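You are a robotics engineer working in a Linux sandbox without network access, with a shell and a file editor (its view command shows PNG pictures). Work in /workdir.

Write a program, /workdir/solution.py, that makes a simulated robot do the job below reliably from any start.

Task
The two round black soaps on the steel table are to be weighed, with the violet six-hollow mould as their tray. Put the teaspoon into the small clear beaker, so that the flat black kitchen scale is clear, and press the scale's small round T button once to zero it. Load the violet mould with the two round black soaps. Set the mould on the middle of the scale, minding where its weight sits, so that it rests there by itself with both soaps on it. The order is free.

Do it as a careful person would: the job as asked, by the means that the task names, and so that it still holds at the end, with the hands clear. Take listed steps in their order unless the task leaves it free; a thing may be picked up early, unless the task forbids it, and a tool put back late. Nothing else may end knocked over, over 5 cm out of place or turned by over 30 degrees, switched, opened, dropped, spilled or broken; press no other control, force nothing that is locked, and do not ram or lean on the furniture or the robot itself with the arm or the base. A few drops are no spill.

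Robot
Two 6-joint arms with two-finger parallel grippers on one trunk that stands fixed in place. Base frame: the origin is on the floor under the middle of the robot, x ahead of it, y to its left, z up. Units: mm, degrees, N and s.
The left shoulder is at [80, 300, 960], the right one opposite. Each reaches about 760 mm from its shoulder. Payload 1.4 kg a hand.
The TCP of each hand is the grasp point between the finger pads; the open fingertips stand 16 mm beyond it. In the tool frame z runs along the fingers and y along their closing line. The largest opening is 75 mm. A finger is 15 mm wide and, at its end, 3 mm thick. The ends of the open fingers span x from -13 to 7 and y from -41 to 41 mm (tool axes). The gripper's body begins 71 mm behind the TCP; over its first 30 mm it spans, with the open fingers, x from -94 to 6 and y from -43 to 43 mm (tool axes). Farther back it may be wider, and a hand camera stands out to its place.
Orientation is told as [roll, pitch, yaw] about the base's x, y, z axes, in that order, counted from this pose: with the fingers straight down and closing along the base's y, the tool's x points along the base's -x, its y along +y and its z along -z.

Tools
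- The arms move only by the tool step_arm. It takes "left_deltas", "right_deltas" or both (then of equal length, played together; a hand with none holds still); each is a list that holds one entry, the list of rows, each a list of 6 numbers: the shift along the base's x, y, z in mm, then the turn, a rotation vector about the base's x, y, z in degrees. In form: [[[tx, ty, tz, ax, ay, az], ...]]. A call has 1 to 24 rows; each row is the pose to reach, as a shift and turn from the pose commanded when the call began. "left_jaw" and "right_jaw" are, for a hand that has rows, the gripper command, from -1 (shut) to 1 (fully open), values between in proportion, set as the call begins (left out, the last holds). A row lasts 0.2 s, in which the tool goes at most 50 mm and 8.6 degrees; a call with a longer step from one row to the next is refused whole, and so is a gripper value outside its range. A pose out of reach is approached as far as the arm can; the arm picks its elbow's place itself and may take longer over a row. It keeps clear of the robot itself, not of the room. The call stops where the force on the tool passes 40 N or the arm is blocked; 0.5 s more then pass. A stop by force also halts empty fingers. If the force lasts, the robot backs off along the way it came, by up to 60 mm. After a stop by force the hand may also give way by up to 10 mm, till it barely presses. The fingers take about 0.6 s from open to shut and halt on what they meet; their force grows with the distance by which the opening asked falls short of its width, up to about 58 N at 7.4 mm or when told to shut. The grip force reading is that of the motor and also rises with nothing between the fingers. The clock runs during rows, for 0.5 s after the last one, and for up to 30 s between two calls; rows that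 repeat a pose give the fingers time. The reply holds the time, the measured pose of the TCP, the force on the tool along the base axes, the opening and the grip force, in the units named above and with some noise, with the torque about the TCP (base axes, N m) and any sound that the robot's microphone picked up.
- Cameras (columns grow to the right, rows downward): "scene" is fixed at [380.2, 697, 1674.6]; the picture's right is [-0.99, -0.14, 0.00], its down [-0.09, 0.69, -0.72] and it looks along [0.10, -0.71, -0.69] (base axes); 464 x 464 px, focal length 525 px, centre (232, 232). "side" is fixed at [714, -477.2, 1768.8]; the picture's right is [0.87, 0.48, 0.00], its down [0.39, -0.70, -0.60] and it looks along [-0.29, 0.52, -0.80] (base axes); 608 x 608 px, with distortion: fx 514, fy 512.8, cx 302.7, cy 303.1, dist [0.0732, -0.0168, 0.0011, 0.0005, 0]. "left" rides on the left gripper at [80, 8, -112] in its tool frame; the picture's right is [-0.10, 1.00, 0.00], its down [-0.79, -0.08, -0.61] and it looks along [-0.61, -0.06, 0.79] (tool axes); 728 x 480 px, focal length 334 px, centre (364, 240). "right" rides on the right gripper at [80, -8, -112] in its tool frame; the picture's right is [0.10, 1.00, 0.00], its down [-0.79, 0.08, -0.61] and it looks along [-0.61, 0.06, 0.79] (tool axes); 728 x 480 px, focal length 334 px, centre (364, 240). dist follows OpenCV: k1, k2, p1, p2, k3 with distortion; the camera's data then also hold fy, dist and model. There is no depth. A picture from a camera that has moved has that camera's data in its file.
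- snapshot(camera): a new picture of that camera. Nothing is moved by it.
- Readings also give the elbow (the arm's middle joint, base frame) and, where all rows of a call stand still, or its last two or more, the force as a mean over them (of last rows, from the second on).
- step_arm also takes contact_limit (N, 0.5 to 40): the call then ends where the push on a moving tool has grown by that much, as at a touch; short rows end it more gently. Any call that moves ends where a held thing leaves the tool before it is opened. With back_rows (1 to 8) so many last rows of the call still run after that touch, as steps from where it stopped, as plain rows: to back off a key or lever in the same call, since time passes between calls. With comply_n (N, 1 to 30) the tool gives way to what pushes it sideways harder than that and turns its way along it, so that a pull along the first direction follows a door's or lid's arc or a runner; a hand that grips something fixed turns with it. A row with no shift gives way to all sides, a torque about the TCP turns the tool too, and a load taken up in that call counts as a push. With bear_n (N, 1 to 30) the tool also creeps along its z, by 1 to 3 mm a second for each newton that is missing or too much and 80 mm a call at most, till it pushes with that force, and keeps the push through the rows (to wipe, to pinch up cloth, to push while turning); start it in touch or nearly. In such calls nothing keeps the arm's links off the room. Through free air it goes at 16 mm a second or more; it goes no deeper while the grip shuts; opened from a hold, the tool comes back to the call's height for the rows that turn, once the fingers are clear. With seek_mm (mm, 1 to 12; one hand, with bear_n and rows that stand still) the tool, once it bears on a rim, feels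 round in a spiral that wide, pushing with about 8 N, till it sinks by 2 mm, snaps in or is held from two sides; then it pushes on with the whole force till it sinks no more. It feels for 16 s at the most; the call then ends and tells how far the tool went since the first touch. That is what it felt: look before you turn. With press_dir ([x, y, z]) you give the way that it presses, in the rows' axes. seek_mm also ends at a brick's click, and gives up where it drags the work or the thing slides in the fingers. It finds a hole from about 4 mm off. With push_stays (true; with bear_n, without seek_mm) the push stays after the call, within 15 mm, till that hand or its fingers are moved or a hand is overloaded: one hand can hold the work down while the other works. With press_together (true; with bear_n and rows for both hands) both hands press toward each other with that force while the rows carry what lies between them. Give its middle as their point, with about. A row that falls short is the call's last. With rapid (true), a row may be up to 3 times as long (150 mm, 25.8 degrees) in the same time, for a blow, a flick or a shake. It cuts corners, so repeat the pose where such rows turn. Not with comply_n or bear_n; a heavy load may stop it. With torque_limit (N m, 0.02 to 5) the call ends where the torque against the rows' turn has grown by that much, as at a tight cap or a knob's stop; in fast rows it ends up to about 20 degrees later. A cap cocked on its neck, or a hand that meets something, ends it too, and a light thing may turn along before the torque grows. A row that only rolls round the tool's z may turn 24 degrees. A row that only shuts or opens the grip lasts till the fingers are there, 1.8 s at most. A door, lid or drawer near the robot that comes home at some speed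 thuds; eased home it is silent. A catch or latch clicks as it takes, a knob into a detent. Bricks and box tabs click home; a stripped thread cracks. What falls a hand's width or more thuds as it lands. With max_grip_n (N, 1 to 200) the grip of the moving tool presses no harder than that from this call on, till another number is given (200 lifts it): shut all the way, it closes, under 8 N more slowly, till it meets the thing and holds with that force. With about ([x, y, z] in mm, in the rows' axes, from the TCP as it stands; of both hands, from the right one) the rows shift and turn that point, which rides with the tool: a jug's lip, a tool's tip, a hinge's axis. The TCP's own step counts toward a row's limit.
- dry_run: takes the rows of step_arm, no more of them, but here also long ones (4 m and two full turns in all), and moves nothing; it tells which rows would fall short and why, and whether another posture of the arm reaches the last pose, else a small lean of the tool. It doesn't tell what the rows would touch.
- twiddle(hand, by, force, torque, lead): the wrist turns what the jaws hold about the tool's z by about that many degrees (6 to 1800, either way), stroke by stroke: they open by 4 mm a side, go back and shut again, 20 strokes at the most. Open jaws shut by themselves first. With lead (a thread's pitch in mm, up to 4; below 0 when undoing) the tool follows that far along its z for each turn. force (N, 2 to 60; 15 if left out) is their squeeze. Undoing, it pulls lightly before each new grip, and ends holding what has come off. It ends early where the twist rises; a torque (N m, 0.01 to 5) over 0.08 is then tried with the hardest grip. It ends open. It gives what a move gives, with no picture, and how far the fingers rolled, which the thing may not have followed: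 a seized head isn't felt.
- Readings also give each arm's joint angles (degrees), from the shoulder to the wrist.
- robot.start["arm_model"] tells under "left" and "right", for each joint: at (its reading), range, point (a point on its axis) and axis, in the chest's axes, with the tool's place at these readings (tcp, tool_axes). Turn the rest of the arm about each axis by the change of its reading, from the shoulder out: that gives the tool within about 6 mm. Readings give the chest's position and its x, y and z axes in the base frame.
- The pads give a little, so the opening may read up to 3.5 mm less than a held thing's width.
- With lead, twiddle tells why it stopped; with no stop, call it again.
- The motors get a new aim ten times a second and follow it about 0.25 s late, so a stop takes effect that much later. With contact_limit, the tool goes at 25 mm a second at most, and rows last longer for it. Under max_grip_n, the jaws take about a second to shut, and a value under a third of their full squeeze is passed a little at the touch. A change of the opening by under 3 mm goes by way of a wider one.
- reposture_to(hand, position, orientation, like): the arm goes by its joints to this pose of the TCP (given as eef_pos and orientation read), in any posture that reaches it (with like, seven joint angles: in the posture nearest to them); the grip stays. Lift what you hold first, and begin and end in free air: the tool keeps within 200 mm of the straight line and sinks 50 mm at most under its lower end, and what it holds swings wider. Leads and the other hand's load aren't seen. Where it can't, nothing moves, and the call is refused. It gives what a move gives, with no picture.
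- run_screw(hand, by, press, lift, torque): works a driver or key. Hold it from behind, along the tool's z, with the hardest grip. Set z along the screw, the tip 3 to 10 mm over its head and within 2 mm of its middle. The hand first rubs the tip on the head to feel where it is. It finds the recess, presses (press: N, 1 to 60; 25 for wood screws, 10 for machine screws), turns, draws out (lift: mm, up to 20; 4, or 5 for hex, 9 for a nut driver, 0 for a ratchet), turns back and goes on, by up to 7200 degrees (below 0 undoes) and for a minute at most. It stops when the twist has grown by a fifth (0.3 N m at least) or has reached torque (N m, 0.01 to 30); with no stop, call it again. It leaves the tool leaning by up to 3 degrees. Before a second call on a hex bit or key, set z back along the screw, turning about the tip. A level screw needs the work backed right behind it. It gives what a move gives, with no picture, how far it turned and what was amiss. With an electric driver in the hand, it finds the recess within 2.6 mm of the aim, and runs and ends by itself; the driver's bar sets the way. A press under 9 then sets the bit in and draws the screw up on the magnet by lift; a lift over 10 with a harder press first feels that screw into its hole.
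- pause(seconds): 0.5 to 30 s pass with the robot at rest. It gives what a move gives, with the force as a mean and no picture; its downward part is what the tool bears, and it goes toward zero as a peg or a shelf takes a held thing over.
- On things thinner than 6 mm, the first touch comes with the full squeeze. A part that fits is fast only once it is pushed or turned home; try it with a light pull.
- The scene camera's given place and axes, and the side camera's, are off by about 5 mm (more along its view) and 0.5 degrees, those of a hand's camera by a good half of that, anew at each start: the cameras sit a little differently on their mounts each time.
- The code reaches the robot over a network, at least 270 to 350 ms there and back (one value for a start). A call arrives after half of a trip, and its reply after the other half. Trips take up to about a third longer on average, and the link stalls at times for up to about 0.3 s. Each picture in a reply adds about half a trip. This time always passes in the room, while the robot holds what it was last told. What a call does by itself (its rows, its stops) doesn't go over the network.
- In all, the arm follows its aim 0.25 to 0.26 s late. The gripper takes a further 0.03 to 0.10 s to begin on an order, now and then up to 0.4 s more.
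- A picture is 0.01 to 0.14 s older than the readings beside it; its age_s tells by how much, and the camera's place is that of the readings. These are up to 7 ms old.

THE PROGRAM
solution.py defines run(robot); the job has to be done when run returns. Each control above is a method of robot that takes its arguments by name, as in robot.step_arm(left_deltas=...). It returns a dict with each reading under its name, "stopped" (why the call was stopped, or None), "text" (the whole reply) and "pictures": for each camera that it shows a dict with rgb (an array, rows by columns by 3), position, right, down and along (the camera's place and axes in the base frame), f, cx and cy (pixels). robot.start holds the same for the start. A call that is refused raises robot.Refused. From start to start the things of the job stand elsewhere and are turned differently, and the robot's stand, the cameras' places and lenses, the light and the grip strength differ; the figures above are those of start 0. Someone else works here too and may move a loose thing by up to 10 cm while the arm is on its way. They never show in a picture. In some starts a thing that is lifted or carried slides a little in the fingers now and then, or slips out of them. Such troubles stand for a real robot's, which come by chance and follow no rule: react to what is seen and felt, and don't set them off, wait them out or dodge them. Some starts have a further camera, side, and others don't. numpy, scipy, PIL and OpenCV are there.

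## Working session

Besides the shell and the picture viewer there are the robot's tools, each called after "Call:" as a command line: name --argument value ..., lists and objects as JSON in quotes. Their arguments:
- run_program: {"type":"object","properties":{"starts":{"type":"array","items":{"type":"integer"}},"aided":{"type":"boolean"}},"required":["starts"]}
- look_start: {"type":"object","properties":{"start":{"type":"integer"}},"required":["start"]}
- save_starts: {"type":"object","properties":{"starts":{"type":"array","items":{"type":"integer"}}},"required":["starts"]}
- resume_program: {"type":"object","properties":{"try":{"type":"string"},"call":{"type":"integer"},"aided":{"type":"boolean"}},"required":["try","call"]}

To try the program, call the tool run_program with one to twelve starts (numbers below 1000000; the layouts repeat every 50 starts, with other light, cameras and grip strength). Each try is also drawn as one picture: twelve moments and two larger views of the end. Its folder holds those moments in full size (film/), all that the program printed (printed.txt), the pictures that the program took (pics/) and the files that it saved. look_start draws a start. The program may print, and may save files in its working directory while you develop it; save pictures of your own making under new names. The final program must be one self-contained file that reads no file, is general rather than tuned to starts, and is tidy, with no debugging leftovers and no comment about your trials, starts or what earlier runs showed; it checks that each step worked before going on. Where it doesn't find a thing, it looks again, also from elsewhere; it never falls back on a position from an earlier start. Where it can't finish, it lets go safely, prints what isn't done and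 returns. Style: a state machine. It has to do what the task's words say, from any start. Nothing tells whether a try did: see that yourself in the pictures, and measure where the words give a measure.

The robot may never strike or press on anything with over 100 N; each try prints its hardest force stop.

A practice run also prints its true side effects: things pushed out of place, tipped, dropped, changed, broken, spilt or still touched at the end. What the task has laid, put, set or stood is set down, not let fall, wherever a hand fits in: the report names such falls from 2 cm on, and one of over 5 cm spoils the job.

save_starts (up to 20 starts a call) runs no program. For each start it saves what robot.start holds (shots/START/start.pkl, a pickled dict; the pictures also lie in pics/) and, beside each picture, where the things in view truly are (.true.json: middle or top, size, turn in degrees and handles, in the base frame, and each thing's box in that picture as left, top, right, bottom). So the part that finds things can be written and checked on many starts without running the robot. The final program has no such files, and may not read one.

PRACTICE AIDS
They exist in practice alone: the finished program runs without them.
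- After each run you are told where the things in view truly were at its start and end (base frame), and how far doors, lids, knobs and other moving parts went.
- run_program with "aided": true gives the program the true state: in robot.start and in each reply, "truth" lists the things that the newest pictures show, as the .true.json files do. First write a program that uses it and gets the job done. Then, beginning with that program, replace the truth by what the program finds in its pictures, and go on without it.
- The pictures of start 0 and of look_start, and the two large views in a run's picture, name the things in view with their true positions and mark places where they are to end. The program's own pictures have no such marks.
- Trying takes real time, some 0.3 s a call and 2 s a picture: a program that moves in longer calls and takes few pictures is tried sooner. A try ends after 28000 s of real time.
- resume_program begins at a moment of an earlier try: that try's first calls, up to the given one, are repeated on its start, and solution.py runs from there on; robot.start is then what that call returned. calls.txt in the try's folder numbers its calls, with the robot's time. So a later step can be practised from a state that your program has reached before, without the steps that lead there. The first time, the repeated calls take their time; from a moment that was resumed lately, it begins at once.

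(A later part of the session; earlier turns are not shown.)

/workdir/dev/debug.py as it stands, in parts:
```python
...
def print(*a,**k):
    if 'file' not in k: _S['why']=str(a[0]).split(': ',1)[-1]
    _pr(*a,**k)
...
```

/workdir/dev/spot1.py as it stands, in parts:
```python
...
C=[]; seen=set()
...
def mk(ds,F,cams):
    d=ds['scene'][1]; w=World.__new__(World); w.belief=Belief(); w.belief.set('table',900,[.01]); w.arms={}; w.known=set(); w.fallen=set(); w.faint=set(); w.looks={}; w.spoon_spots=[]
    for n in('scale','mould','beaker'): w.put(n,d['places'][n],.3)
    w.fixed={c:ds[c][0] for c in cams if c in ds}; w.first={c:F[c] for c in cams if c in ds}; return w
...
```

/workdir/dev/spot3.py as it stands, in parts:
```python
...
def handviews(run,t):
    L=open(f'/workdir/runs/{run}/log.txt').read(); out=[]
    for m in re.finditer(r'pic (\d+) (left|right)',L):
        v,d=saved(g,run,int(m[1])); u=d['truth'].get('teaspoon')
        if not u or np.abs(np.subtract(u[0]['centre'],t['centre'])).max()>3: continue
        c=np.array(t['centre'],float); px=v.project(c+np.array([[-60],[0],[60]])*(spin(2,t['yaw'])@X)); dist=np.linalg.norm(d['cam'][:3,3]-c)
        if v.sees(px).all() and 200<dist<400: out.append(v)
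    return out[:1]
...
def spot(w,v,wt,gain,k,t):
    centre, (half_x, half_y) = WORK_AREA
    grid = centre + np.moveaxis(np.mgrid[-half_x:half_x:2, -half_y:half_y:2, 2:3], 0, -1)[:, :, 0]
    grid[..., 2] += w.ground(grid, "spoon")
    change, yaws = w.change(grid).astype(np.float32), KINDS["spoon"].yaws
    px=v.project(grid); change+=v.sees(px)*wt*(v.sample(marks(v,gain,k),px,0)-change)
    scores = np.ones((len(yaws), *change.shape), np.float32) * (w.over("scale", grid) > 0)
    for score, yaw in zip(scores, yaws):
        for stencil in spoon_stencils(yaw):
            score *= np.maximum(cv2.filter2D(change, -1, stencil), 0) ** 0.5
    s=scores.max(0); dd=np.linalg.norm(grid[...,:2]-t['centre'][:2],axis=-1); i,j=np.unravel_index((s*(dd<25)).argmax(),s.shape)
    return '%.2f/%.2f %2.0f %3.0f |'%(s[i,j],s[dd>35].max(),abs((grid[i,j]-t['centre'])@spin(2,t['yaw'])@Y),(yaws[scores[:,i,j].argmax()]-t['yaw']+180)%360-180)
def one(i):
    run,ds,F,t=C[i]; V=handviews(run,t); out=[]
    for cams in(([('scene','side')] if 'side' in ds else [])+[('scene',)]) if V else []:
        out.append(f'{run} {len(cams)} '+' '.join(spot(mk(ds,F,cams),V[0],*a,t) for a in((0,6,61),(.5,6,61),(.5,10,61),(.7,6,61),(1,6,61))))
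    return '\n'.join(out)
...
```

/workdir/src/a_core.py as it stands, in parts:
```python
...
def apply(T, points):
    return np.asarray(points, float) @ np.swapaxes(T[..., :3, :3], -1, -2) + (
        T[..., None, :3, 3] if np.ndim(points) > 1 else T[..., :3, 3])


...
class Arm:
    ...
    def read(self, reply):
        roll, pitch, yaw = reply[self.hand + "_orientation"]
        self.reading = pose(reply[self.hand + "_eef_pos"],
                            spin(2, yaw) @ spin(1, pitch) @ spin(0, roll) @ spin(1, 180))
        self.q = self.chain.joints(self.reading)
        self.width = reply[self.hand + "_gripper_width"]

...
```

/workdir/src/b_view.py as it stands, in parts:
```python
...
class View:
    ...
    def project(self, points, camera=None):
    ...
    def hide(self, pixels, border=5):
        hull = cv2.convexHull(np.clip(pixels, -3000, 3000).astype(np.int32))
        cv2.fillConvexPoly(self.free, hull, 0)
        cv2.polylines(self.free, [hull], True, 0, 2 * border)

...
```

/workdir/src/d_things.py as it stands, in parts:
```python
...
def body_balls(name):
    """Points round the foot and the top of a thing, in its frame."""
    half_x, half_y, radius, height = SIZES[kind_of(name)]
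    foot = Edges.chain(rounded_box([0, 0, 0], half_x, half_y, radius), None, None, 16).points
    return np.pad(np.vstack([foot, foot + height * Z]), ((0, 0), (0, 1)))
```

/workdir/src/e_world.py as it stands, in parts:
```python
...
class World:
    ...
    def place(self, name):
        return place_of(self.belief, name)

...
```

```bash
cd /workdir/dev; cat > spot4.py <<'E'
exec(open('spot3.py').read().split('def one')[0].replace("return '%.2f/%.2f %2.0f %3.0f |'%(","a,b=np.unravel_index((s*(dd>35)).argmax(),s.shape); return '%s %.2f/%.2f %2.0f %3.0f |'%((grid[a,b,:2]-w.place('beaker')[:2,3]).astype(int) if wt==.6 else '',"))
def one(i):
    run,ds,F,t=C[i]; V=handviews(run,t); out=[]
    for cams in(([('scene','side')] if 'side' in ds else [])+[('scene',)]) if V else []:
        w=mk(ds,F,cams); v=V[0]
        for n in('scale','mould'): v.hide(v.project(apply(w.place(n),body_balls(n)[:,:3])),10)
        out.append(f'{run} {len(cams)} '+' '.join(spot(w,v,*a,t) for a in((.5,6,61),(.6,6,61),(.6,6,41),(.6,4,61),(1,6,61))))
    return '\n'.join(out)
from multiprocessing import Pool
with Pool(2) as p: print('\n'.join(x for x in p.map(one,range(len(C))) if x))
E
time python3 spot4.py | sed -E 's/\[[^]]*\] //2g'
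```

```text
029_start23 2  0.44/0.21  3   0 | [ 73 105] 0.41/0.25  3   0 | 0.41/0.22  1   0 | 0.39/0.25  2   0 |  0.30/0.44  3  -4 |
029_start23 1  0.45/0.20  2   0 | [-14 -62] 0.42/0.19  2   0 | 0.42/0.18  2   0 | 0.40/0.17  2   0 |  0.30/0.26  3  -4 |
043_start161 1  0.50/0.23  1   1 | [-32 -62] 0.50/0.24  1   1 | 0.48/0.23  1   1 | 0.50/0.22  1   1 |  0.49/0.31  1   1 |
043_start163 2  0.31/0.22  3   0 | [ 231 -486] 0.33/0.26  3   0 | 0.30/0.19  2   0 | 0.33/0.21  3   0 |  0.40/0.44  4   0 |
043_start163 1  0.32/0.23  3   0 | [ 231 -486] 0.34/0.26  3   0 | 0.31/0.24  3   0 | 0.34/0.23  3   0 |  0.40/0.44  4   0 |
043_start165 2  0.36/0.16  3   1 | [-147 -141] 0.35/0.16  1  -3 | 0.36/0.16  1  -3 | 0.36/0.16  1  -3 |  0.31/0.26  1  -3 |
043_start165 1  0.41/0.29  3   1 | [-73  42] 0.38/0.28  3   1 | 0.38/0.26  3   1 | 0.38/0.28  3  -3 |  0.32/0.26  1  -3 |
043_start169 1  0.37/0.20  0   2 | [-83  -1] 0.38/0.23  0   2 | 0.36/0.21  0   2 | 0.36/0.21  0   2 |  0.39/0.34  1   2 |
043_start172 2  0.31/0.17  3   2 | [150 143] 0.32/0.20  3   2 | 0.32/0.20  3   2 | 0.33/0.18  3   2 |  0.40/0.34  3   2 |
043_start172 1  0.30/0.26  3  -2 | [ -97 -188] 0.32/0.26  4   2 | 0.32/0.26  4   2 | 0.33/0.26  4   2 |  0.40/0.34  3   2 |
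044_start164 1  0.15/0.21  3  -1 | [-192  -79] 0.19/0.21  3  -1 | 0.17/0.21  3  -1 | 0.18/0.21  3  -1 |  0.35/0.32  3  -1 |
044_start177 2  0.33/0.15  1   1 | [ -79 -220] 0.35/0.16  1   1 | 0.34/0.15  1   1 | 0.34/0.17  1   1 |  0.41/0.28  1   1 |
044_start177 1  0.38/0.16  2   1 | [92 37] 0.39/0.16  1   1 | 0.38/0.15  1   1 | 0.38/0.17  1   1 |  0.41/0.28  1   1 |
044_start178 1  0.23/0.24  2  -3 | [176 217] 0.25/0.27  2  -3 | 0.25/0.19  2  -3 | 0.25/0.28  2  -3 |  0.39/0.38  3   1 |
044_start181 1  0.34/0.15  2   0 | [241  20] 0.37/0.18  2   0 | 0.33/0.16  2   0 | 0.34/0.18  2   0 |  0.50/0.31  2   0 |
044_start181 1  0.31/0.13  1  -2 | [232  20] 0.34/0.16  1  -2 | 0.29/0.16  1  -2 | 0.32/0.19  1   2 |  0.46/0.28  1  -2 |
real	0m40.383s
user	1m17.900s
sys	0m1.203s
```

```bash
cd /workdir; ls; ls dev src; cat dev/mk.sh; wc -l src/*
```

```text
dev
log.txt
pics
runs
shots
solution.py
src
start0
dev:
_p.py
blind.py
both.py
cache.py
calib.pkl
cam.py
d1.py
d2.py
d3.py
d4.py
d5.py
debug.py
disp.py
drops.py
e1.py
e2.py
e3.py
e4.py
e5.py
e6.py
ed.py
exp_back.py
exp_beaker.py
exp_btn.py
exp_drop.py
exp_grip.py
exp_head.py
f1.py
f2.py
f3.py
f4.py
f5.py
fin.py
final_040.py
fit0.py
hand1.py
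hand2.py
hand3.py
hand4.py
hand5.py
hand6.py
hand7.py
hang.py
hang2.py
hang3.py
hang4.py
hang5.py
hang6.py
hang7.py
inject.py
kin.py
lg.sh
lib.py
lib0.py
m.png
m1.png
m2.png
mk.sh
mont.py
noside.py
p
show.py
slips.py
sm.py
spot1.py
spot2.py
spot3.py
spot4.py
spy.py
summ.py
sw.sh
swing.py
swing2.py
t.py
t2.py
t3.py
t4.py
t5.py
t6.py
t7.py
t8.py
trace.py
z.py
zoom.py

src:
a_core.py
b_view.py
c_room.py
d_things.py
e_world.py
f_plans.py
g_job.py
#!/bin/bash
cd /workdir; cat src/[a-g]_*.py $@ > solution.py
[ -n "$1" ] && sed -i 's/^        if share < needed or /        self.surprise = float(twist @ inverse(spread) @ twist); self.last = (outline, nudged(camera, twist), found, seen, miss)\n&/' solution.py
python3 -m pyflakes solution.py 2>/dev/null; python3 -c "import solution"
  347 src/a_core.py
  289 src/b_view.py
  111 src/c_room.py
   95 src/d_things.py
  272 src/e_world.py
  256 src/f_plans.py
  496 src/g_job.py
 1866 total
```

```bash
cd /workdir; cat src/g_job.py
```

```text
# ---------------------------------------------------------------- moving, looking, taking and setting down

class Worker:
    """The skills that the job is made of."""

    def __init__(self, robot):
        self.world = World(robot)
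        self.arms = list(self.world.arms.values())

    def other(self, arm):
        return self.arms[1 - self.arms.index(arm)]

    def balls(self, arm, width=0.0):
        balls = whole_hand(max(arm.width, width))
        return np.vstack([balls, moved_balls(arm.held.frame, body_balls(arm.held.name))]) if arm.held else balls

    def travel(self, arm, goal, opening=75):
        jaw = {} if arm.held else {"jaw": opening}
        arm.go(route(arm, goal, self.world.room(), self.balls(arm, *jaw.values()), 25 if arm.held else 38), **jaw)
        self.check_hold(arm)

    def lift_off(self, arm):
        T = arm.true_pose()
        arm.go(arm.joints_for(np.array([arm.raised(T, height) for height in (12, 24, 36, HOVER)])))

    def park(self, arm):
        """Out of the way, at the same joint readings each time."""
        if not arm.parked:
            side = np.sign(arm.chain.base[1])
            q = arm.chain.joints(pose([290, 340 * side, TABLE + 165], hand_turn(10 * side, 12)))
            self.travel(arm, arm.true_pose(q))
            arm.parked = True

    def stand_back(self):
        for arm in self.arms:
            self.park(arm)

    def turn_to(self, arm, point, swing, distance):
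        self.travel(arm, viewpoint(arm, point, self.world.room(), self.balls(arm, 75), swing, distance))

    def calibrate(self, arm):
        """Learn from a picture of the mould where this hand truly is."""
        world = self.world
        for swing in (0, 25, -25):
            self.park(self.other(arm))
            mould = world.place("mould")[:3, 3]
            self.turn_to(arm, mould + [0, 0.2 * (arm.chain.base[1] - mould[1]), 20], swing, 300)
            view = world.picture(arm.hand)
            if world.spot("mould") and world.track(view, "mould", coarse=True):
                return
        raise Setback(f"the {arm.hand} hand does not see the mould")

    def lookouts(self, name):
        """Where to look for a thing: where it was, where the fixed cameras suggest, then all over the table."""
        world, views = self.world, self.world.first.values()
        if name in world.belief.part:
            last = world.place(name)[:3, 3]
            yield from ((last, 0), (last, -25 * np.sign(last[1])))
            self.stand_back()
            views = world.overview()
        matches = [world.candidates(view, name, *WORK_AREA)[0] for view in views]
        yield from ((T[:3, 3], 0) for _, T, _ in sorted(matches, key=lambda match: -match[0]))
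        yield from ((np.array([x, y, TABLE]), 0) for y in (380, 220, 60, -100, -260, -420) for x in (480, 640))

    def look_for(self, name, point, swing):
        """The picture in which the nearer hand's camera finds a thing round this point, or None."""
        arm = min(self.arms, key=lambda arm: np.linalg.norm(point - arm.chain.base))
        self.park(self.other(arm))
        self.turn_to(arm, point + SIZES[kind_of(name)][3] / 2 * Z, swing, 290)
        view, seen = self.world.look(arm.hand)
        return view if name in seen or self.world.search(view, name, point, (170, 170)) else None

    def find(self, name, aside=0):
        """Look till a picture shows a thing, and give it. The scale is not looked for while the mould hides it."""
        if name == "scale" and self.world.mould_touches_scale():
            return None
        for point, swing in self.lookouts(name):
            view = self.look_for(name, point, swing + aside)
            if view:
                return view
        raise Setback(f"the {name} is not to be seen")

    def refresh(self, *names):
        """Make sure that these things are still where they were."""
        seen = self.world.check_overview()
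        for name in names:
            if name not in seen:
                self.find(name)

    def confirm(self, arm, name):
        """Make sure with the hand's camera that a thing is where it was, give or take a nudge.

        From beside its rim the clear beaker hardly shows, so the fixed cameras help."""
        view, seen = self.world.look(arm.hand)
        if name == "beaker" and name not in seen:
            seen = self.world.check_overview()
        if name not in seen | self.world.faint:
            self.world.belief.loosen(name, [5, 5, 4 * (name not in SOAPS)])
            if not self.world.track(view, name, reach=24):
                raise Setback(f"the {name} is not where it was", name)

    def check_hold(self, arm):
        if arm.held:
            name = arm.held.name
            narrowest, widest = HANDLING[kind_of(name)].widths
            if not narrowest <= arm.width <= widest:
                raise Setback(f"the {name} is not held well ({arm.width:.1f} mm)", name)

    def take(self, arm, name, grip, opening=None, hold=None):
        """Come over a thing, make sure of its place, go down and shut the fingers."""
        world, how = self.world, HANDLING[kind_of(name)]
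        self.travel(arm, arm.raised(world.place(name) @ grip, HOVER), opening or how.opening)
        self.confirm(arm, name)
        if arm.margin(world.place(name) @ grip) < -1:
            raise Setback(f"the {name} lies out of reach for this grip")
        close = max(how.near, 60 - (grip @ arm.mount)[2, 3])
        arm.settle(arm.raised(world.place(name) @ grip, close), within=2.5)
        self.confirm(arm, name)
        goal = world.place(name) @ grip
        arm.settle(world.place(name) @ shifted(grip, how.near * Z))
        if name == "spoon":
            arm.move(shifted(goal, -3 * Z), 5, touching=True)
            sinking = abs(goal[2, 1]) * (arm.width - 9) / 2
            arm.move(shifted(goal, -(5 + sinking) * Z), 5, touching=True, jaw=18, max_grip_n=how.squeeze)
        else:
            arm.move(goal, 8)
            arm.move(goal, 8, touching=True)
        miss = twist_between(arm.true_pose(), goal)
        if abs(miss[2]) > (9 if name == "spoon" else 6):
            raise Setback(f"the fingers do not get down round the {name}", name)
        arm.set_jaw(0, max_grip_n=how.squeeze)
        hold = grip if hold is None else hold
        hold = nudged(hold, np.r_[0, 0, -miss[2] * (name != "spoon"), 0, 0, 0])
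        arm.held = Hold(name, inverse(hold), goal @ inverse(hold))
        world.known.discard(name)
        self.check_hold(arm)
        arm.load = (how.weight, arm.held.frame[:3, 3])

    def carry(self, arm, stops, clearance, checked=True):
        """Bring the held thing over each stop in turn, level and no higher than it has to be."""
        here, room = arm.true_pose()[:3, 3], self.world.room()
        corners = np.array([arm.held.origin, *stops]) @ inverse(arm.held.frame)
        rise = max(corners[-1, 2, 3] - here[2], 0)
        corners[0, :3, 3], corners[:, 2, 3] = here, here[2]
        way = np.vstack([poses_between(a, b, 25) for a, b in zip(corners, corners[1:])])
        for lift in rise + np.arange(1, HANDLING[kind_of(arm.held.name)].climb + 2, 4):
            if room.gap(shifted(way, (lift + 2) * Z), self.balls(arm)).min() > 0:
                break
        for T, speed in zip(corners, [8] + [11] * len(stops)):
            arm.move(arm.raised(T, lift + clearance, 0), speed)
            if checked:
                self.check_hold(arm)

    def set_down(self, arm, goal):
        """Lower the held thing till it stands at the goal, let go and lift the hand off."""
        name, target = arm.held.name, goal @ inverse(arm.held.frame)
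        arm.move(arm.raised(target, max(arm.true_pose()[2, 3] - target[2, 3], 12), 0), 8)
        arm.move(shifted(target, -1 * Z), 4, touching=True)
        arm.load = NO_LOAD
        arm.move(shifted(target, -2 * Z), 4, touching=True)
        self.let_go(arm, HANDLING[kind_of(name)].opening)
        self.world.put(name, goal)
        self.lift_off(arm)

    def put_back(self, arm):
        """Set the held thing down where it was taken. False if it has fallen out of the fingers."""
        name, frame, origin = arm.held
        strayed = length(twist_between(arm.true_pose() @ frame, origin))
        if "left the tool" in str(arm.reply["stopped"]) or arm.width < 0.3:
            self.let_go(arm, HANDLING[kind_of(name)].opening)
            self.world.put(name, arm.true_pose() @ frame, 12.0)
            self.world.fallen.add(name)
            self.world.as_fallen.add(name)
            return False
        if strayed > 40:
            if name == "spoon":
                arm.go(route(arm, arm.raised(origin @ inverse(frame), 20), self.world.room(), self.balls(arm), 20))
            else:
                self.carry(arm, [origin], 15, checked=False)
        self.set_down(arm, origin)
        return True

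    def let_go(self, arm, opening):
        arm.held, arm.load = None, NO_LOAD
        arm.set_jaw(opening)


# ---------------------------------------------------------------- the job

MOST_TRIES = 14


class Job(Worker):
    """The state machine. A state does one step, checks it and gives the next state."""

    def __init__(self, robot):
        super().__init__(robot)
        self.achieved, self.doubted, self.failed_grips = set(), set(), []
        self.tries, self.zeroing_click = Counter(), None
        self.beaker_home, self.mould_home, self.mould_spot = None, None, None

    def mould_is_set(self):
        there = apply(inverse(self.world.place("scale")), self.world.place("mould")[:3, 3])
        return self.mould_spot is not None and np.linalg.norm((there - self.mould_spot)[:2]) < 14

    def beaker_in_the_way(self):
        return self.tries[self.make_room] < 5 and plan_beaker(self.world, self.beaker_home)

    def step_for_spoon(self):
        world = self.world
        if "spoon" in world.known:
            return self.clear_scale
        lost_at_beaker = "spoon" in world.belief.part and world.over("beaker", world.place("spoon")[:3, 3]) < 40
        return self.check_beaker if lost_at_beaker else self.seek_spoon

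    def undone(self):
        """What is still to be done, in words, each with the state that does it, if any can."""
        if "survey" not in self.achieved:
            return [("the whole job: its things are not all found", self.survey)]
        steps = [("spoon in beaker" in self.achieved, "putting the spoon into the beaker: it does not show there",
                  None if "spoon off scale" in self.achieved else self.step_for_spoon()),
                 (not stray_soaps(self.world), "loading the mould with both soaps", self.load_soap),
                 (self.zeroing_click == self.world.clicks(), "zeroing the scale", self.zero_scale),
                 (self.mould_is_set(), "setting the mould on the middle of the scale", self.set_mould),
                 ("inspection" in self.achieved, "the last check", self.inspect)]
        return [(words, state) for done, words, state in steps if not done]

    def choose(self):
        return next((state for _, state in self.undone() if state), None)

    def rise(self):
        """The hands start below the table's top: bring them up in front of it."""
        for arm in self.arms:
            arm.move(pose(arm.reading[:3, 3] * [1, 1, 0] + (TABLE + 125) * Z, hand_turn(0, 12)), 30)
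        return self.survey

    def survey(self):
        """Find the things, and how far off each hand's readings are."""
        self.stand_back()
        if not self.world.spot("mould"):
            self.find("mould")
        for arm, names in zip(self.arms, (("scale", "beaker"), SOAPS)):
            self.calibrate(arm)
            for name in names:
                self.find(name)
        self.beaker_home, self.mould_home = self.world.first_place("beaker"), self.world.place("mould")
        self.achieved.add("survey")
        return self.choose()

    def seek_spoon(self):
        """Look for the spoon on the scale from close by, and then round it."""
        world = self.world
        world.faint.discard("spoon")
        middle = world.place("scale")[:3, 3]
        last = world.place("spoon")[:3, 3] if "spoon" in world.belief.part else None
        near = last is not None and world.over("scale", last) < 15
        for point, swing in ((last if near else middle, 0), (middle, -25), (middle, 25)):
            if self.look_for("spoon", point, swing):
                return self.choose()
            if swing:
                self.stand_back()
                world.overview()
                if world.spot_spoon():
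                    return self.choose()
        if last is None:
            raise Setback("the spoon is not to be seen")
        self.achieved.add("spoon off scale")
        return self.choose()

    def make_room(self):
        """Set the beaker out of the way, no farther from its first place than it has to be."""
        arm, grip, goal = plan_beaker(self.world, self.beaker_home)
        self.park(self.other(arm))
        self.take(arm, "beaker", grip)
        self.carry(arm, [goal], 10)
        self.set_down(arm, goal)
        self.find("beaker")
        return self.choose()

    def clear_scale(self):
        """Take the spoon, and either turn it on the scale for a better grip or bring it to the beaker."""
        world = self.world
        if self.beaker_in_the_way():
            return self.make_room
        plan = plan_spoon(world, self.failed_grips)
        if not plan:
            if world.over("scale", world.place("spoon")[:3, 3]) > 70:
                self.achieved.add("spoon off scale")
            raise Setback("no hand can get the spoon into the beaker from where it lies")
        arm, grip, opening, hold, spot = plan
        self.failed_grips.append(grip)
        self.park(self.other(arm))
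        self.take(arm, "spoon", grip, opening, hold)
        arm.move(arm.raised(arm.true_pose(), 25), 10)
        self.check_hold(arm)
        if arm.width < 4.3:
            world.fallen.add("spoon")
            if spot is None:
                arm.held = rolled(arm.held, world.overturned("spoon"))
        if spot is None:
            return self.insert_spoon
        self.travel(arm, shifted(spot @ hold, 25 * Z))
        world.look(arm.hand)
        self.set_down(arm, spot)
        self.failed_grips.pop()
        world.known.discard("spoon")
        return self.seek_spoon

    def insert_spoon(self):
        """Stand the held spoon in the beaker, bowl down."""
        world = self.world
        arm = next(arm for arm in self.arms if arm.held)
        above, inside = plan_insertion(world, arm)
        self.travel(arm, above)
        views = world.overview()
        if world.spoon_has_swung(arm):
            return self.insert_spoon
        if not any(world.track(view, "beaker") for view in views):
            was = world.place("beaker")
            self.find("beaker")
            if np.linalg.norm((world.place("beaker") - was)[:2, 3]) > 8:
                return self.insert_spoon
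            self.park(self.other(arm))
            above, inside = plan_insertion(world, arm)
            self.travel(arm, above)
        arm.settle(above, 10, within=2.5)
        self.check_hold(arm)
        arm.move(inside, 12)
        arm.move(inside, 12, touching=True)
        self.check_hold(arm)
        self.let_go(arm, 32)
        away = [8 * Z, 16 * Z, *np.linspace(18 * Z, 28 * Z - 55 * inside[:3, 2], 5)]
        world.put("spoon", world.place("beaker"))
        world.known.discard("spoon")
        arm.go(arm.joints_for(shifted(inside, np.array(away))))
        return self.check_beaker

    def check_beaker(self):
        """See whether the spoon is in the beaker; from two sides if it does not show or the beaker has been pushed."""
        world, was = self.world, self.world.place("beaker")
        self.stand_back()
        world.overview()
        inside = world.spoon_shows_in_beaker(self.find("beaker"))
        if not inside or np.linalg.norm((world.place("beaker") - was)[:2, 3]) > 10:
            inside = all(world.spoon_shows_in_beaker(self.find("beaker", aside)) for aside in (-35, 35))
        if not inside:
            world.fallen.add("spoon")
            return self.seek_spoon
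        self.achieved.add("spoon in beaker")
        return self.choose()

    def load_soap(self):
        """Lay one soap on the mould, so that the weight of both sits at its middle."""
        world = self.world
        self.refresh("mould", *SOAPS)
        spots = {name: soap_spot(world, name) for name in stray_soaps(world)}
        if not spots:
            return self.choose()
        name = min(spots, key=lambda name: spots[name][0] - world.place(name)[0, 3] / 100)
        world.as_fallen.discard(name)
        arm, grip, goal = plan_soap(world, name, spots[name][1])
        on_mould = inverse(world.place("mould")) @ goal
        self.park(self.other(arm))
        self.take(arm, name, grip)
        self.carry(arm, [goal], 18)
        self.confirm(arm, "mould")
        self.set_down(arm, world.place("mould") @ on_mould)
        world.belief.loosen("mould", [1.5, 1.5, 1])
        self.confirm(arm, name)
        return self.choose()

    def zero_scale(self):
        """Press the T button of the clear scale till it clicks."""
        world = self.world
        self.refresh(*THINGS[:-1])
        if stray_soaps(world):
            return self.choose()
        if world.mould_touches_scale():
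            return self.unload_scale
        arm, touch = plan_button(world)
        self.park(self.other(arm))
        self.travel(arm, arm.raised(world.place("scale") @ touch, HOVER), 40)
        self.confirm(arm, "scale")
        arm.settle(shifted(world.place("scale") @ touch, 20 * Z), within=2.5)
        self.confirm(arm, "scale")
        arm.set_jaw(0, max_grip_n=15)
        touch = world.place("scale") @ touch
        clicks = arm.clicks
        arm.settle(shifted(touch, 11 * Z))
        try:
            for depth in (11, 18):
                if arm.clicks == clicks:
                    arm.move(shifted(touch, -depth * Z), 6, touching=True)
            self.lift_off(arm)
        finally:
            if arm.clicks > clicks:
                self.zeroing_click = world.clicks()
        world.belief.loosen("scale", [2, 2, 1])
        if arm.clicks == clicks:
            raise Setback("the T button did not click", "scale")
        return self.choose()

    def move_mould(self, arm, grip, goal):
        """Carry the mould, with the soaps on it, to a goal on the scale or beside it."""
        world = self.world
        from_scale = inverse(world.place("scale")) @ goal
        detour = way_past_button(world, arm, grip, goal)
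        self.park(self.other(arm))
        self.take(arm, "mould", grip)
        self.mould_spot = None
        self.achieved.discard("inspection")
        riders = {name: inverse(arm.held.origin) @ world.place(name) for name in SOAPS}
        world.known -= set(SOAPS)
        weights = [HANDLING["mould"].weight] + [HANDLING["soap"].weight] * 2
        middle = np.average([10 * Z] + [T[:3, 3] + 12 * Z for T in riders.values()], 0, weights)
        arm.load = (sum(weights), apply(arm.held.frame, middle))
        self.carry(arm, [detour, goal], 26)
        world.check_overview()
        goal = world.place("scale") @ from_scale
        self.set_down(arm, goal)
        for name, T in riders.items():
            world.put(name, goal @ T)
        return from_scale[:3, 3]

    def unload_scale(self):
        """The T button was pressed by mishap: the mould has to come off for the scale to be zeroed anew."""
        self.move_mould(*plan_unloading(self.world, self.mould_home))
        self.find("mould")
        return self.choose()

    def set_mould(self):
        """Set the loaded mould on the middle of the pan."""
        self.refresh(*THINGS[:-1])
        if stray_soaps(self.world):
            return self.choose()
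        if self.beaker_in_the_way():
            return self.make_room
        self.mould_spot = self.move_mould(*plan_weighing(self.world))
        return self.inspect

    def inspect(self):
        """See that everything rests where it should, and draw the hands back."""
        for name in ("mould", *SOAPS, "beaker"):
            self.find(name)
        self.stand_back()
        if self.mould_is_set() and not stray_soaps(self.world):
            self.achieved.add("inspection")
        return self.choose()

    def clear_hands(self):
        """Put back what is held and draw the hands back."""
        for arm in self.arms:
            if arm.held:
                self.doubted.add(arm.held.name)
                if not self.put_back(arm):
                    self.doubted |= {"mould", "scale", *SOAPS}
            if arm.true_pose()[2, 3] < TABLE + 90:
                self.lift_off(arm)
        self.stand_back()

    def recover(self):
        """Start afresh with empty hands, and look again at what is in doubt."""
        self.clear_hands()
        self.world.known -= self.doubted & {"spoon"}
        self.world.check_overview()
        doubted, self.doubted = self.doubted, set()
        for name in THINGS[:-1]:
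            if name in doubted:
                self.find(name)
        return self.choose()

    def give_up(self):
        """Let go safely; no state follows."""
        try:
            self.clear_hands()
        except (Setback, self.world.robot.Refused):
            for arm in self.arms:
                self.let_go(arm, 75)

    def run(self):
        state = self.rise
        while state:
            self.tries[state] += 1
            try:
                state = state() if self.tries[state] <= MOST_TRIES else self.give_up()
            except (Setback, self.world.robot.Refused) as setback:
                print(f"{state.__name__}: {setback}")
                self.doubted.update(getattr(setback, "doubted", ()))
                state = self.recover
        print("\n".join("Not done: " + words for words, _ in self.undone()) or "Done.")


def run(robot):
    Job(robot).run()
```

```bash
cd /workdir; cat src/e_world.py
```

```text
# ---------------------------------------------------------------- the world as it is believed to be

TABLE = 900.0
WORK_AREA = (np.array([590.0, 20, TABLE]), (220, 540))


class Hold(namedtuple("Hold", "name frame origin")):
    """A held thing, its frame in the tool's, and its pose when the hand is back where it took it."""

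    def swung(self, frame):
        return Hold(self.name, frame, self.origin @ inverse(self.frame) @ frame)


class World:
    """Both arms, the cameras and the things.

    Sets of things: known (its place is), faint (it shows only as a change in the overview),
    fallen (it may lie any way up) and as_fallen (no hand has laid it where it is)."""

    def __init__(self, robot):
        self.robot, self.belief = robot, Belief()
        self.belief.set("table", TABLE, [2.0])
        self.arms = {hand: Arm(robot, self.belief, hand) for hand in HANDS}
        self.fixed = {camera: None for camera in robot.start["pictures"] if camera not in HANDS}
        self.first, self.known, self.faint = None, set(), set()
        self.fallen, self.as_fallen, self.spoon_spots = set(), set(), []
        self.looks = {name: KINDS[kind_of(name)] for name in THINGS}
        for hand, arm in self.arms.items():
            View(hand, robot.start["pictures"][hand], self.belief, arm).fit_fingers()

    def place(self, name):
        return place_of(self.belief, name)

    def height(self, name):
        return self.belief.get(name)[3]

    def put(self, name, T, sigma=4.0):
        """Believe a thing to rest at about this place and heading, level or propped up on another."""
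        yaw, kind = heading(T[:3, 0]), kind_of(name)
        foot = footprint(kind) @ spin(2, yaw).T
        ground = self.ground(T[:3, 3] + foot, name)
        rests = np.tile([ground[0], 0, 0], (5, 1))
        if np.ptp(ground) > 1:
            planes = np.c_[np.ones(len(foot)), np.radians(foot[:, :2])]
            middles = 0.2 * np.array([0 * X, X, -X, Y, -Y]) * SIZES[kind][:3] @ spin(2, yaw).T
            rests = np.array([linprog([1, *np.radians(middle[:2])], -planes, -ground, bounds=(None, None)).x
                              for middle in middles])
        doubt = 0.5 * np.ptp(rests, axis=0) + 0.3 * np.abs(rests[0, 1:]).max() + [0.4, 0.01, 0.01]
        turned = sigma if len(KINDS[kind].yaws) > 1 else 0.01
        self.belief.set(name, [*T[:2, 3], yaw, *rests[0]], [sigma, sigma, turned, *doubt])
        self.known.add(name)

    def over(self, name, points):
        """How far outside a thing's footprint the points lie; below 0 inside."""
        return gap_to(SIZES[kind_of(name)], apply(inverse(self.place(name)), points) * [1, 1, 0] - 999 * Z)

    def mould_touches_scale(self):
        if not {"mould", "scale"} <= self.known:
            return False
        return self.over("scale", apply(self.place("mould"), footprint("mould"))).min() < 0

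    def clicks(self):
        return sum(arm.clicks for arm in self.arms.values())

    def ground(self, points, name):
        """The height over the table at which a thing would rest at these points."""
        height = np.zeros(np.shape(points)[:-1])
        for support in {"scale": (), "beaker": (), "mould": ("scale",)}.get(name, ("scale", "mould")):
            if support in self.known:
                frame = self.place(support)
                top = self.height(support) + SIZES[support][3] - (points - frame[:3, 3])[..., :2] @ frame[:2, 2]
                height = np.where(self.over(support, points) < 0, top, height)
        return height

    def room(self, *skip):
        """What a hand has to keep clear of.

        Till the tall beaker is found it may stand anywhere, and a spoon that is not elsewhere may stick out of it."""
        held = {arm.held.name for arm in self.arms.values() if arm.held}
        solids = [(self.place(name), kind_of(name)) for name in sorted(self.known - set(skip))]
        if "spoon" not in self.known | held:
            solids += [(frame, "handle") for frame, kind in solids if kind == "beaker"]
        unseen = "beaker" not in self.known | set(skip) and not held
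        return Room(self.belief.get("table")[0] + (SIZES["beaker"][3] if unseen else 0), solids)

    def picture(self, camera):
        """A new picture, with the robot and what it holds masked out; the overview keeps the slim spoon."""
        view = View(camera, self.robot.snapshot(camera=camera)["pictures"][camera], self.belief, self.arms.get(camera))
        for arm in self.arms.values():
            if arm is view.arm:
                view.hide_fingers()
            else:
                joints = np.c_[arm.chain.skeleton(arm.q), [55, 55, 45, 45]]
                links = [beads(a, b, 8) for a, b in zip(joints, joints[1:])]
                view.hide_balls(np.vstack(links + [moved_balls(arm.true_pose(), whole_hand(arm.width))]))
            if arm.held and (view.arm or arm.held.name != "spoon"):
                view.hide(view.project(apply(arm.true_pose() @ arm.held.frame, body_balls(arm.held.name)[:, :3])))
        return view

    def track(self, view, name, **options):
        """Whether a thing shows where it is believed to be. If so, the belief learns from it."""
        frame, eye = self.place(name), view.camera()[:3, 3]
        in_front, outline = self.room(name, "beaker", "spoon"), []
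        for edges in self.looks[name].outline(apply(inverse(frame), eye)):
            points = apply(frame, edges.points)
            rays = points[:, None] + unit(eye - points)[:, None] * np.arange(6, 200, 8)[:, None]
            outline.append(edges.only(in_front.distance(rays).min(1) > 0))
        if view.fit_thing(name, outline, needed=self.looks[name].share, **options):
            return True
        return self.on_mould(name) and self.covered(view, name, frame[None, :3, 3])[0] > 0.85

    def overturned(self, name):
        return self.looks[name] is not KINDS[kind_of(name)]

    def on_mould(self, name):
        return name in SOAPS and "mould" in self.known and self.over("mould", self.place(name)[:3, 3]) < -22

    def covered(self, view, name, spots):
        """How much of the mould's violet is hidden where a soap would hide it at each of these spots."""
        mould, eye = self.place("mould"), view.camera()[:3, 3]
        points = spots[:, None] + np.vstack([ring(10 * Z, radius)[:-1:8] for radius in (9, 20)])
        rays = points - eye
        behind = eye + rays * ((apply(mould, 30 * Z) - eye) @ mould[:3, 2] / (rays @ mould[:3, 2]))[..., None]
        pixels = view.project(points)
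        usable = view.sees(pixels) & (self.over("mould", behind) < -3)
        for other in self.known & set(SOAPS) - {name}:
            middle = self.place(other)[:3, 3] + 12 * Z
            usable &= np.linalg.norm(np.cross(unit(rays), middle - eye), axis=-1) > 38
        black = usable & (view.sample(view.feature("violet"), pixels) < 1.1)
        return black.sum(1) / np.maximum(usable.sum(1), 12)

    def search_hollows(self, view, name):
        """Look for a soap that has sunk askew into the mould."""
        grid = np.stack(combinations(np.arange(-60, 61, 4), np.arange(-100, 101, 4), 30), 1)
        spots = apply(self.place("mould"), grid)
        shares = self.covered(view, name, spots)
        if shares.max() > 0.9:
            middle, spots = spots[shares.argmax()], spots[shares > 0.9]
            for _ in range(3):
                middle = spots[np.linalg.norm(spots - middle, axis=1) < 20].mean(0)
            self.put(name, pose(middle))
        return name in self.known

    def allowed(self, name, points, height):
        """Whether a thing can stand at these points, this high over the table."""
        free = np.abs(self.ground(points, name) - height) < 3.5
        if name == "spoon":
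            free &= self.over("scale", points) < 15
        props = {"scale" if name == "mould" else "mould"} if name in self.fallen else set()
        for other in self.known - {name, "spoon"} - props:
            if -3 < height - self.height(other) < SIZES[kind_of(other)][3] - 3:
                free &= self.over(other, points) > min(SIZES[kind_of(name)][:2]) - 14
        return free

    def candidates(self, view, name, centre, reach):
        """The best matches of a thing in a picture, each as (score, pose, looks).

        The area is searched in tiles, over each of which the line of sight changes little."""
        sides, found = [KINDS[kind_of(name)]], []
        if name in self.fallen and kind_of(name) in OVERTURNED:
            sides.append(OVERTURNED[kind_of(name)])
        tiles = np.ceil(np.multiply(reach, 3.5) / np.linalg.norm(view.camera()[:3, 3] - centre)).astype(int)
        half = np.divide(reach, tiles)
        sample = np.stack(combinations(*np.linspace(-half, half, 12).T, [0]), 1)
        for index in np.ndindex(*tiles):
            middle = np.r_[centre[:2] + (2 * np.array(index) + 1 - tiles) * half, TABLE]
            for height, kind in product(6 * np.unique((self.ground(middle + sample, name) / 6).round()), sides):
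                grid, scores = view.scores(kind, middle + height * Z, half + 4)
                best = np.where(self.allowed(name, grid, height), scores.max(0), -1)
                i, j = np.unravel_index(best.argmax(), best.shape)
                found.append((best[i, j], pose(grid[i, j], spin(2, kind.yaws[scores[:, i, j].argmax()])), kind))
        return sorted(found, key=lambda match: -match[0])

    def search(self, view, name, centre, reach):
        """Look for a thing anew in a part of the picture."""
        self.known.discard(name)
        for score, T, kind in self.candidates(view, name, centre, reach)[:3 + 3 * (name in self.fallen)]:
            if score > kind.score:
                self.looks[name] = kind
                self.put(name, T, 10.0)
                if self.track(view, name, reach=10 if view.arm else 5):
                    return True
                self.known.discard(name)
        return name in SOAPS and name in self.fallen and "mould" in self.known and self.search_hollows(view, name)

    def overview(self):
        """New pictures of the fixed cameras."""
        self.fixed = {camera: self.picture(camera) for camera in self.fixed}
        self.first = self.first or self.fixed
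        return list(self.fixed.values())

    def change(self, points):
        """How much the overview has changed at these points since the first one, from 0 to 1; 0.3 where hidden."""
        total, count = 0.003, 0.01
        for view, first in zip(self.fixed.values(), self.first.values()):
            step = view.feature("light") - first.feature("light")
            step = cv2.medianBlur(np.minimum(np.abs(step - np.median(step)) * 5, 1), 3)
            pixels = view.project(points)
            seen = view.sees(pixels) & first.sees(pixels)
            total, count = total + seen * view.sample(step, pixels, 0), count + seen
        return total / count

    def spoon_has_swung(self, arm):
        """Whether the overview shows that the held spoon has swung far round in the fingers. If so, the hold learns."""
        swing, aside = combinations(np.arange(-45, 46, 3), np.arange(-12, 13, 3))
        frames, hand = pinch(12 * Z, spin(1, swing) @ spin(2, aside), 12 * Z) @ arm.held.frame, arm.true_pose()
        on, *around = (self.change(apply(hand @ frames, line)).mean(1) for line in spoon_lines())
        scores = on - np.mean(around, 0)
        strayed = np.linalg.norm(apply(hand @ (frames - arm.held.frame), [48, 0, 7])[:, :2], axis=1)
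        if scores.max() < scores[strayed < 16].max() + 0.2:
            return False
        arm.held = arm.held.swung(frames[scores.argmax()])
        return True

    def spoon_shows_in_beaker(self, view):
        """Whether the beaker's bottom is no longer plain in a close view, and the overview has changed just over it."""
        foot = self.place("beaker")[:3, 3]
        pixels = view.project(np.vstack([ring(foot, radius) for radius in range(2, 19, 2)]))
        light = view.sample(cv2.medianBlur(view.feature("light"), 5), pixels, 0)
        middles = np.vstack([25 * Z, ring(25 * Z, 10)[:-1:12]])
        bowl = np.stack(combinations([-6, 0, 6], [-6, 0, 6], np.arange(-12, 13, 6)), 1)
        change = self.change(foot + middles[:, None] + bowl).mean(1).max()
        return np.ptp(np.percentile(light, [4, 96])) > 0.125 and change > 0.2

    def spot_spoon(self):
        """Look for the spoon beside the scale. On steel it is too faint to show but as a change of its shape.

        Spots that have been tried count for less each time."""
        centre, (half_x, half_y) = WORK_AREA
        grid = centre + np.moveaxis(np.mgrid[-half_x:half_x:2, -half_y:half_y:2, 2:3], 0, -1)[:, :, 0]
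        grid[..., 2] += self.ground(grid, "spoon")
        change, yaws = self.change(grid).astype(np.float32), KINDS["spoon"].yaws
        scores = np.ones((len(yaws), *change.shape), np.float32) * (self.over("scale", grid) > 0)
        for score, yaw in zip(scores, yaws):
            for stencil in spoon_stencils(yaw):
                score *= np.maximum(cv2.filter2D(change, -1, stencil), 0) ** 0.5
        scores *= (scores > 0.2) * (1 - sum(np.linalg.norm(grid - spot, axis=-1) < 30 for spot in self.spoon_spots) / 4)
        k, i, j = np.unravel_index(scores.argmax(), scores.shape)
        if scores[k, i, j] > 0:
            self.spoon_spots.append(grid[i, j])
            self.put("spoon", pose(grid[i, j], spin(2, yaws[k])))
            self.faint.add("spoon")
            self.looks["spoon"] = KINDS["spoon"]
        return "spoon" in self.known

    def spot(self, name):
        """Whether a fixed camera shows a thing, where it was or elsewhere."""
        views = self.overview()
        if name in self.known and any([self.track(view, name) for view in views]):
            return True
        return any(self.search(view, name, *WORK_AREA) for view in views)

    def first_place(self, name):
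        """Where the pictures of the start show a thing, which someone may have moved since."""
        here = self.place(name)[:3, 3]
        views = [View(camera, self.robot.start["pictures"][camera], self.belief) for camera in self.fixed]
        matches = [self.candidates(view, name, here, (110, 110))[0] for view in views]
        score, T, kind = max(matches, key=lambda match: match[0])
        return T[:3, 3] if score > kind.score else here

    def check(self, view):
        """The known things that a picture shows in their places."""
        return {name for name in THINGS if name in self.known - self.faint and self.track(view, name)}

    def check_overview(self):
        return set().union(*(self.check(view) for view in self.overview()))

    def look(self, camera):
        view = self.picture(camera)
        return view, self.check(view)
```

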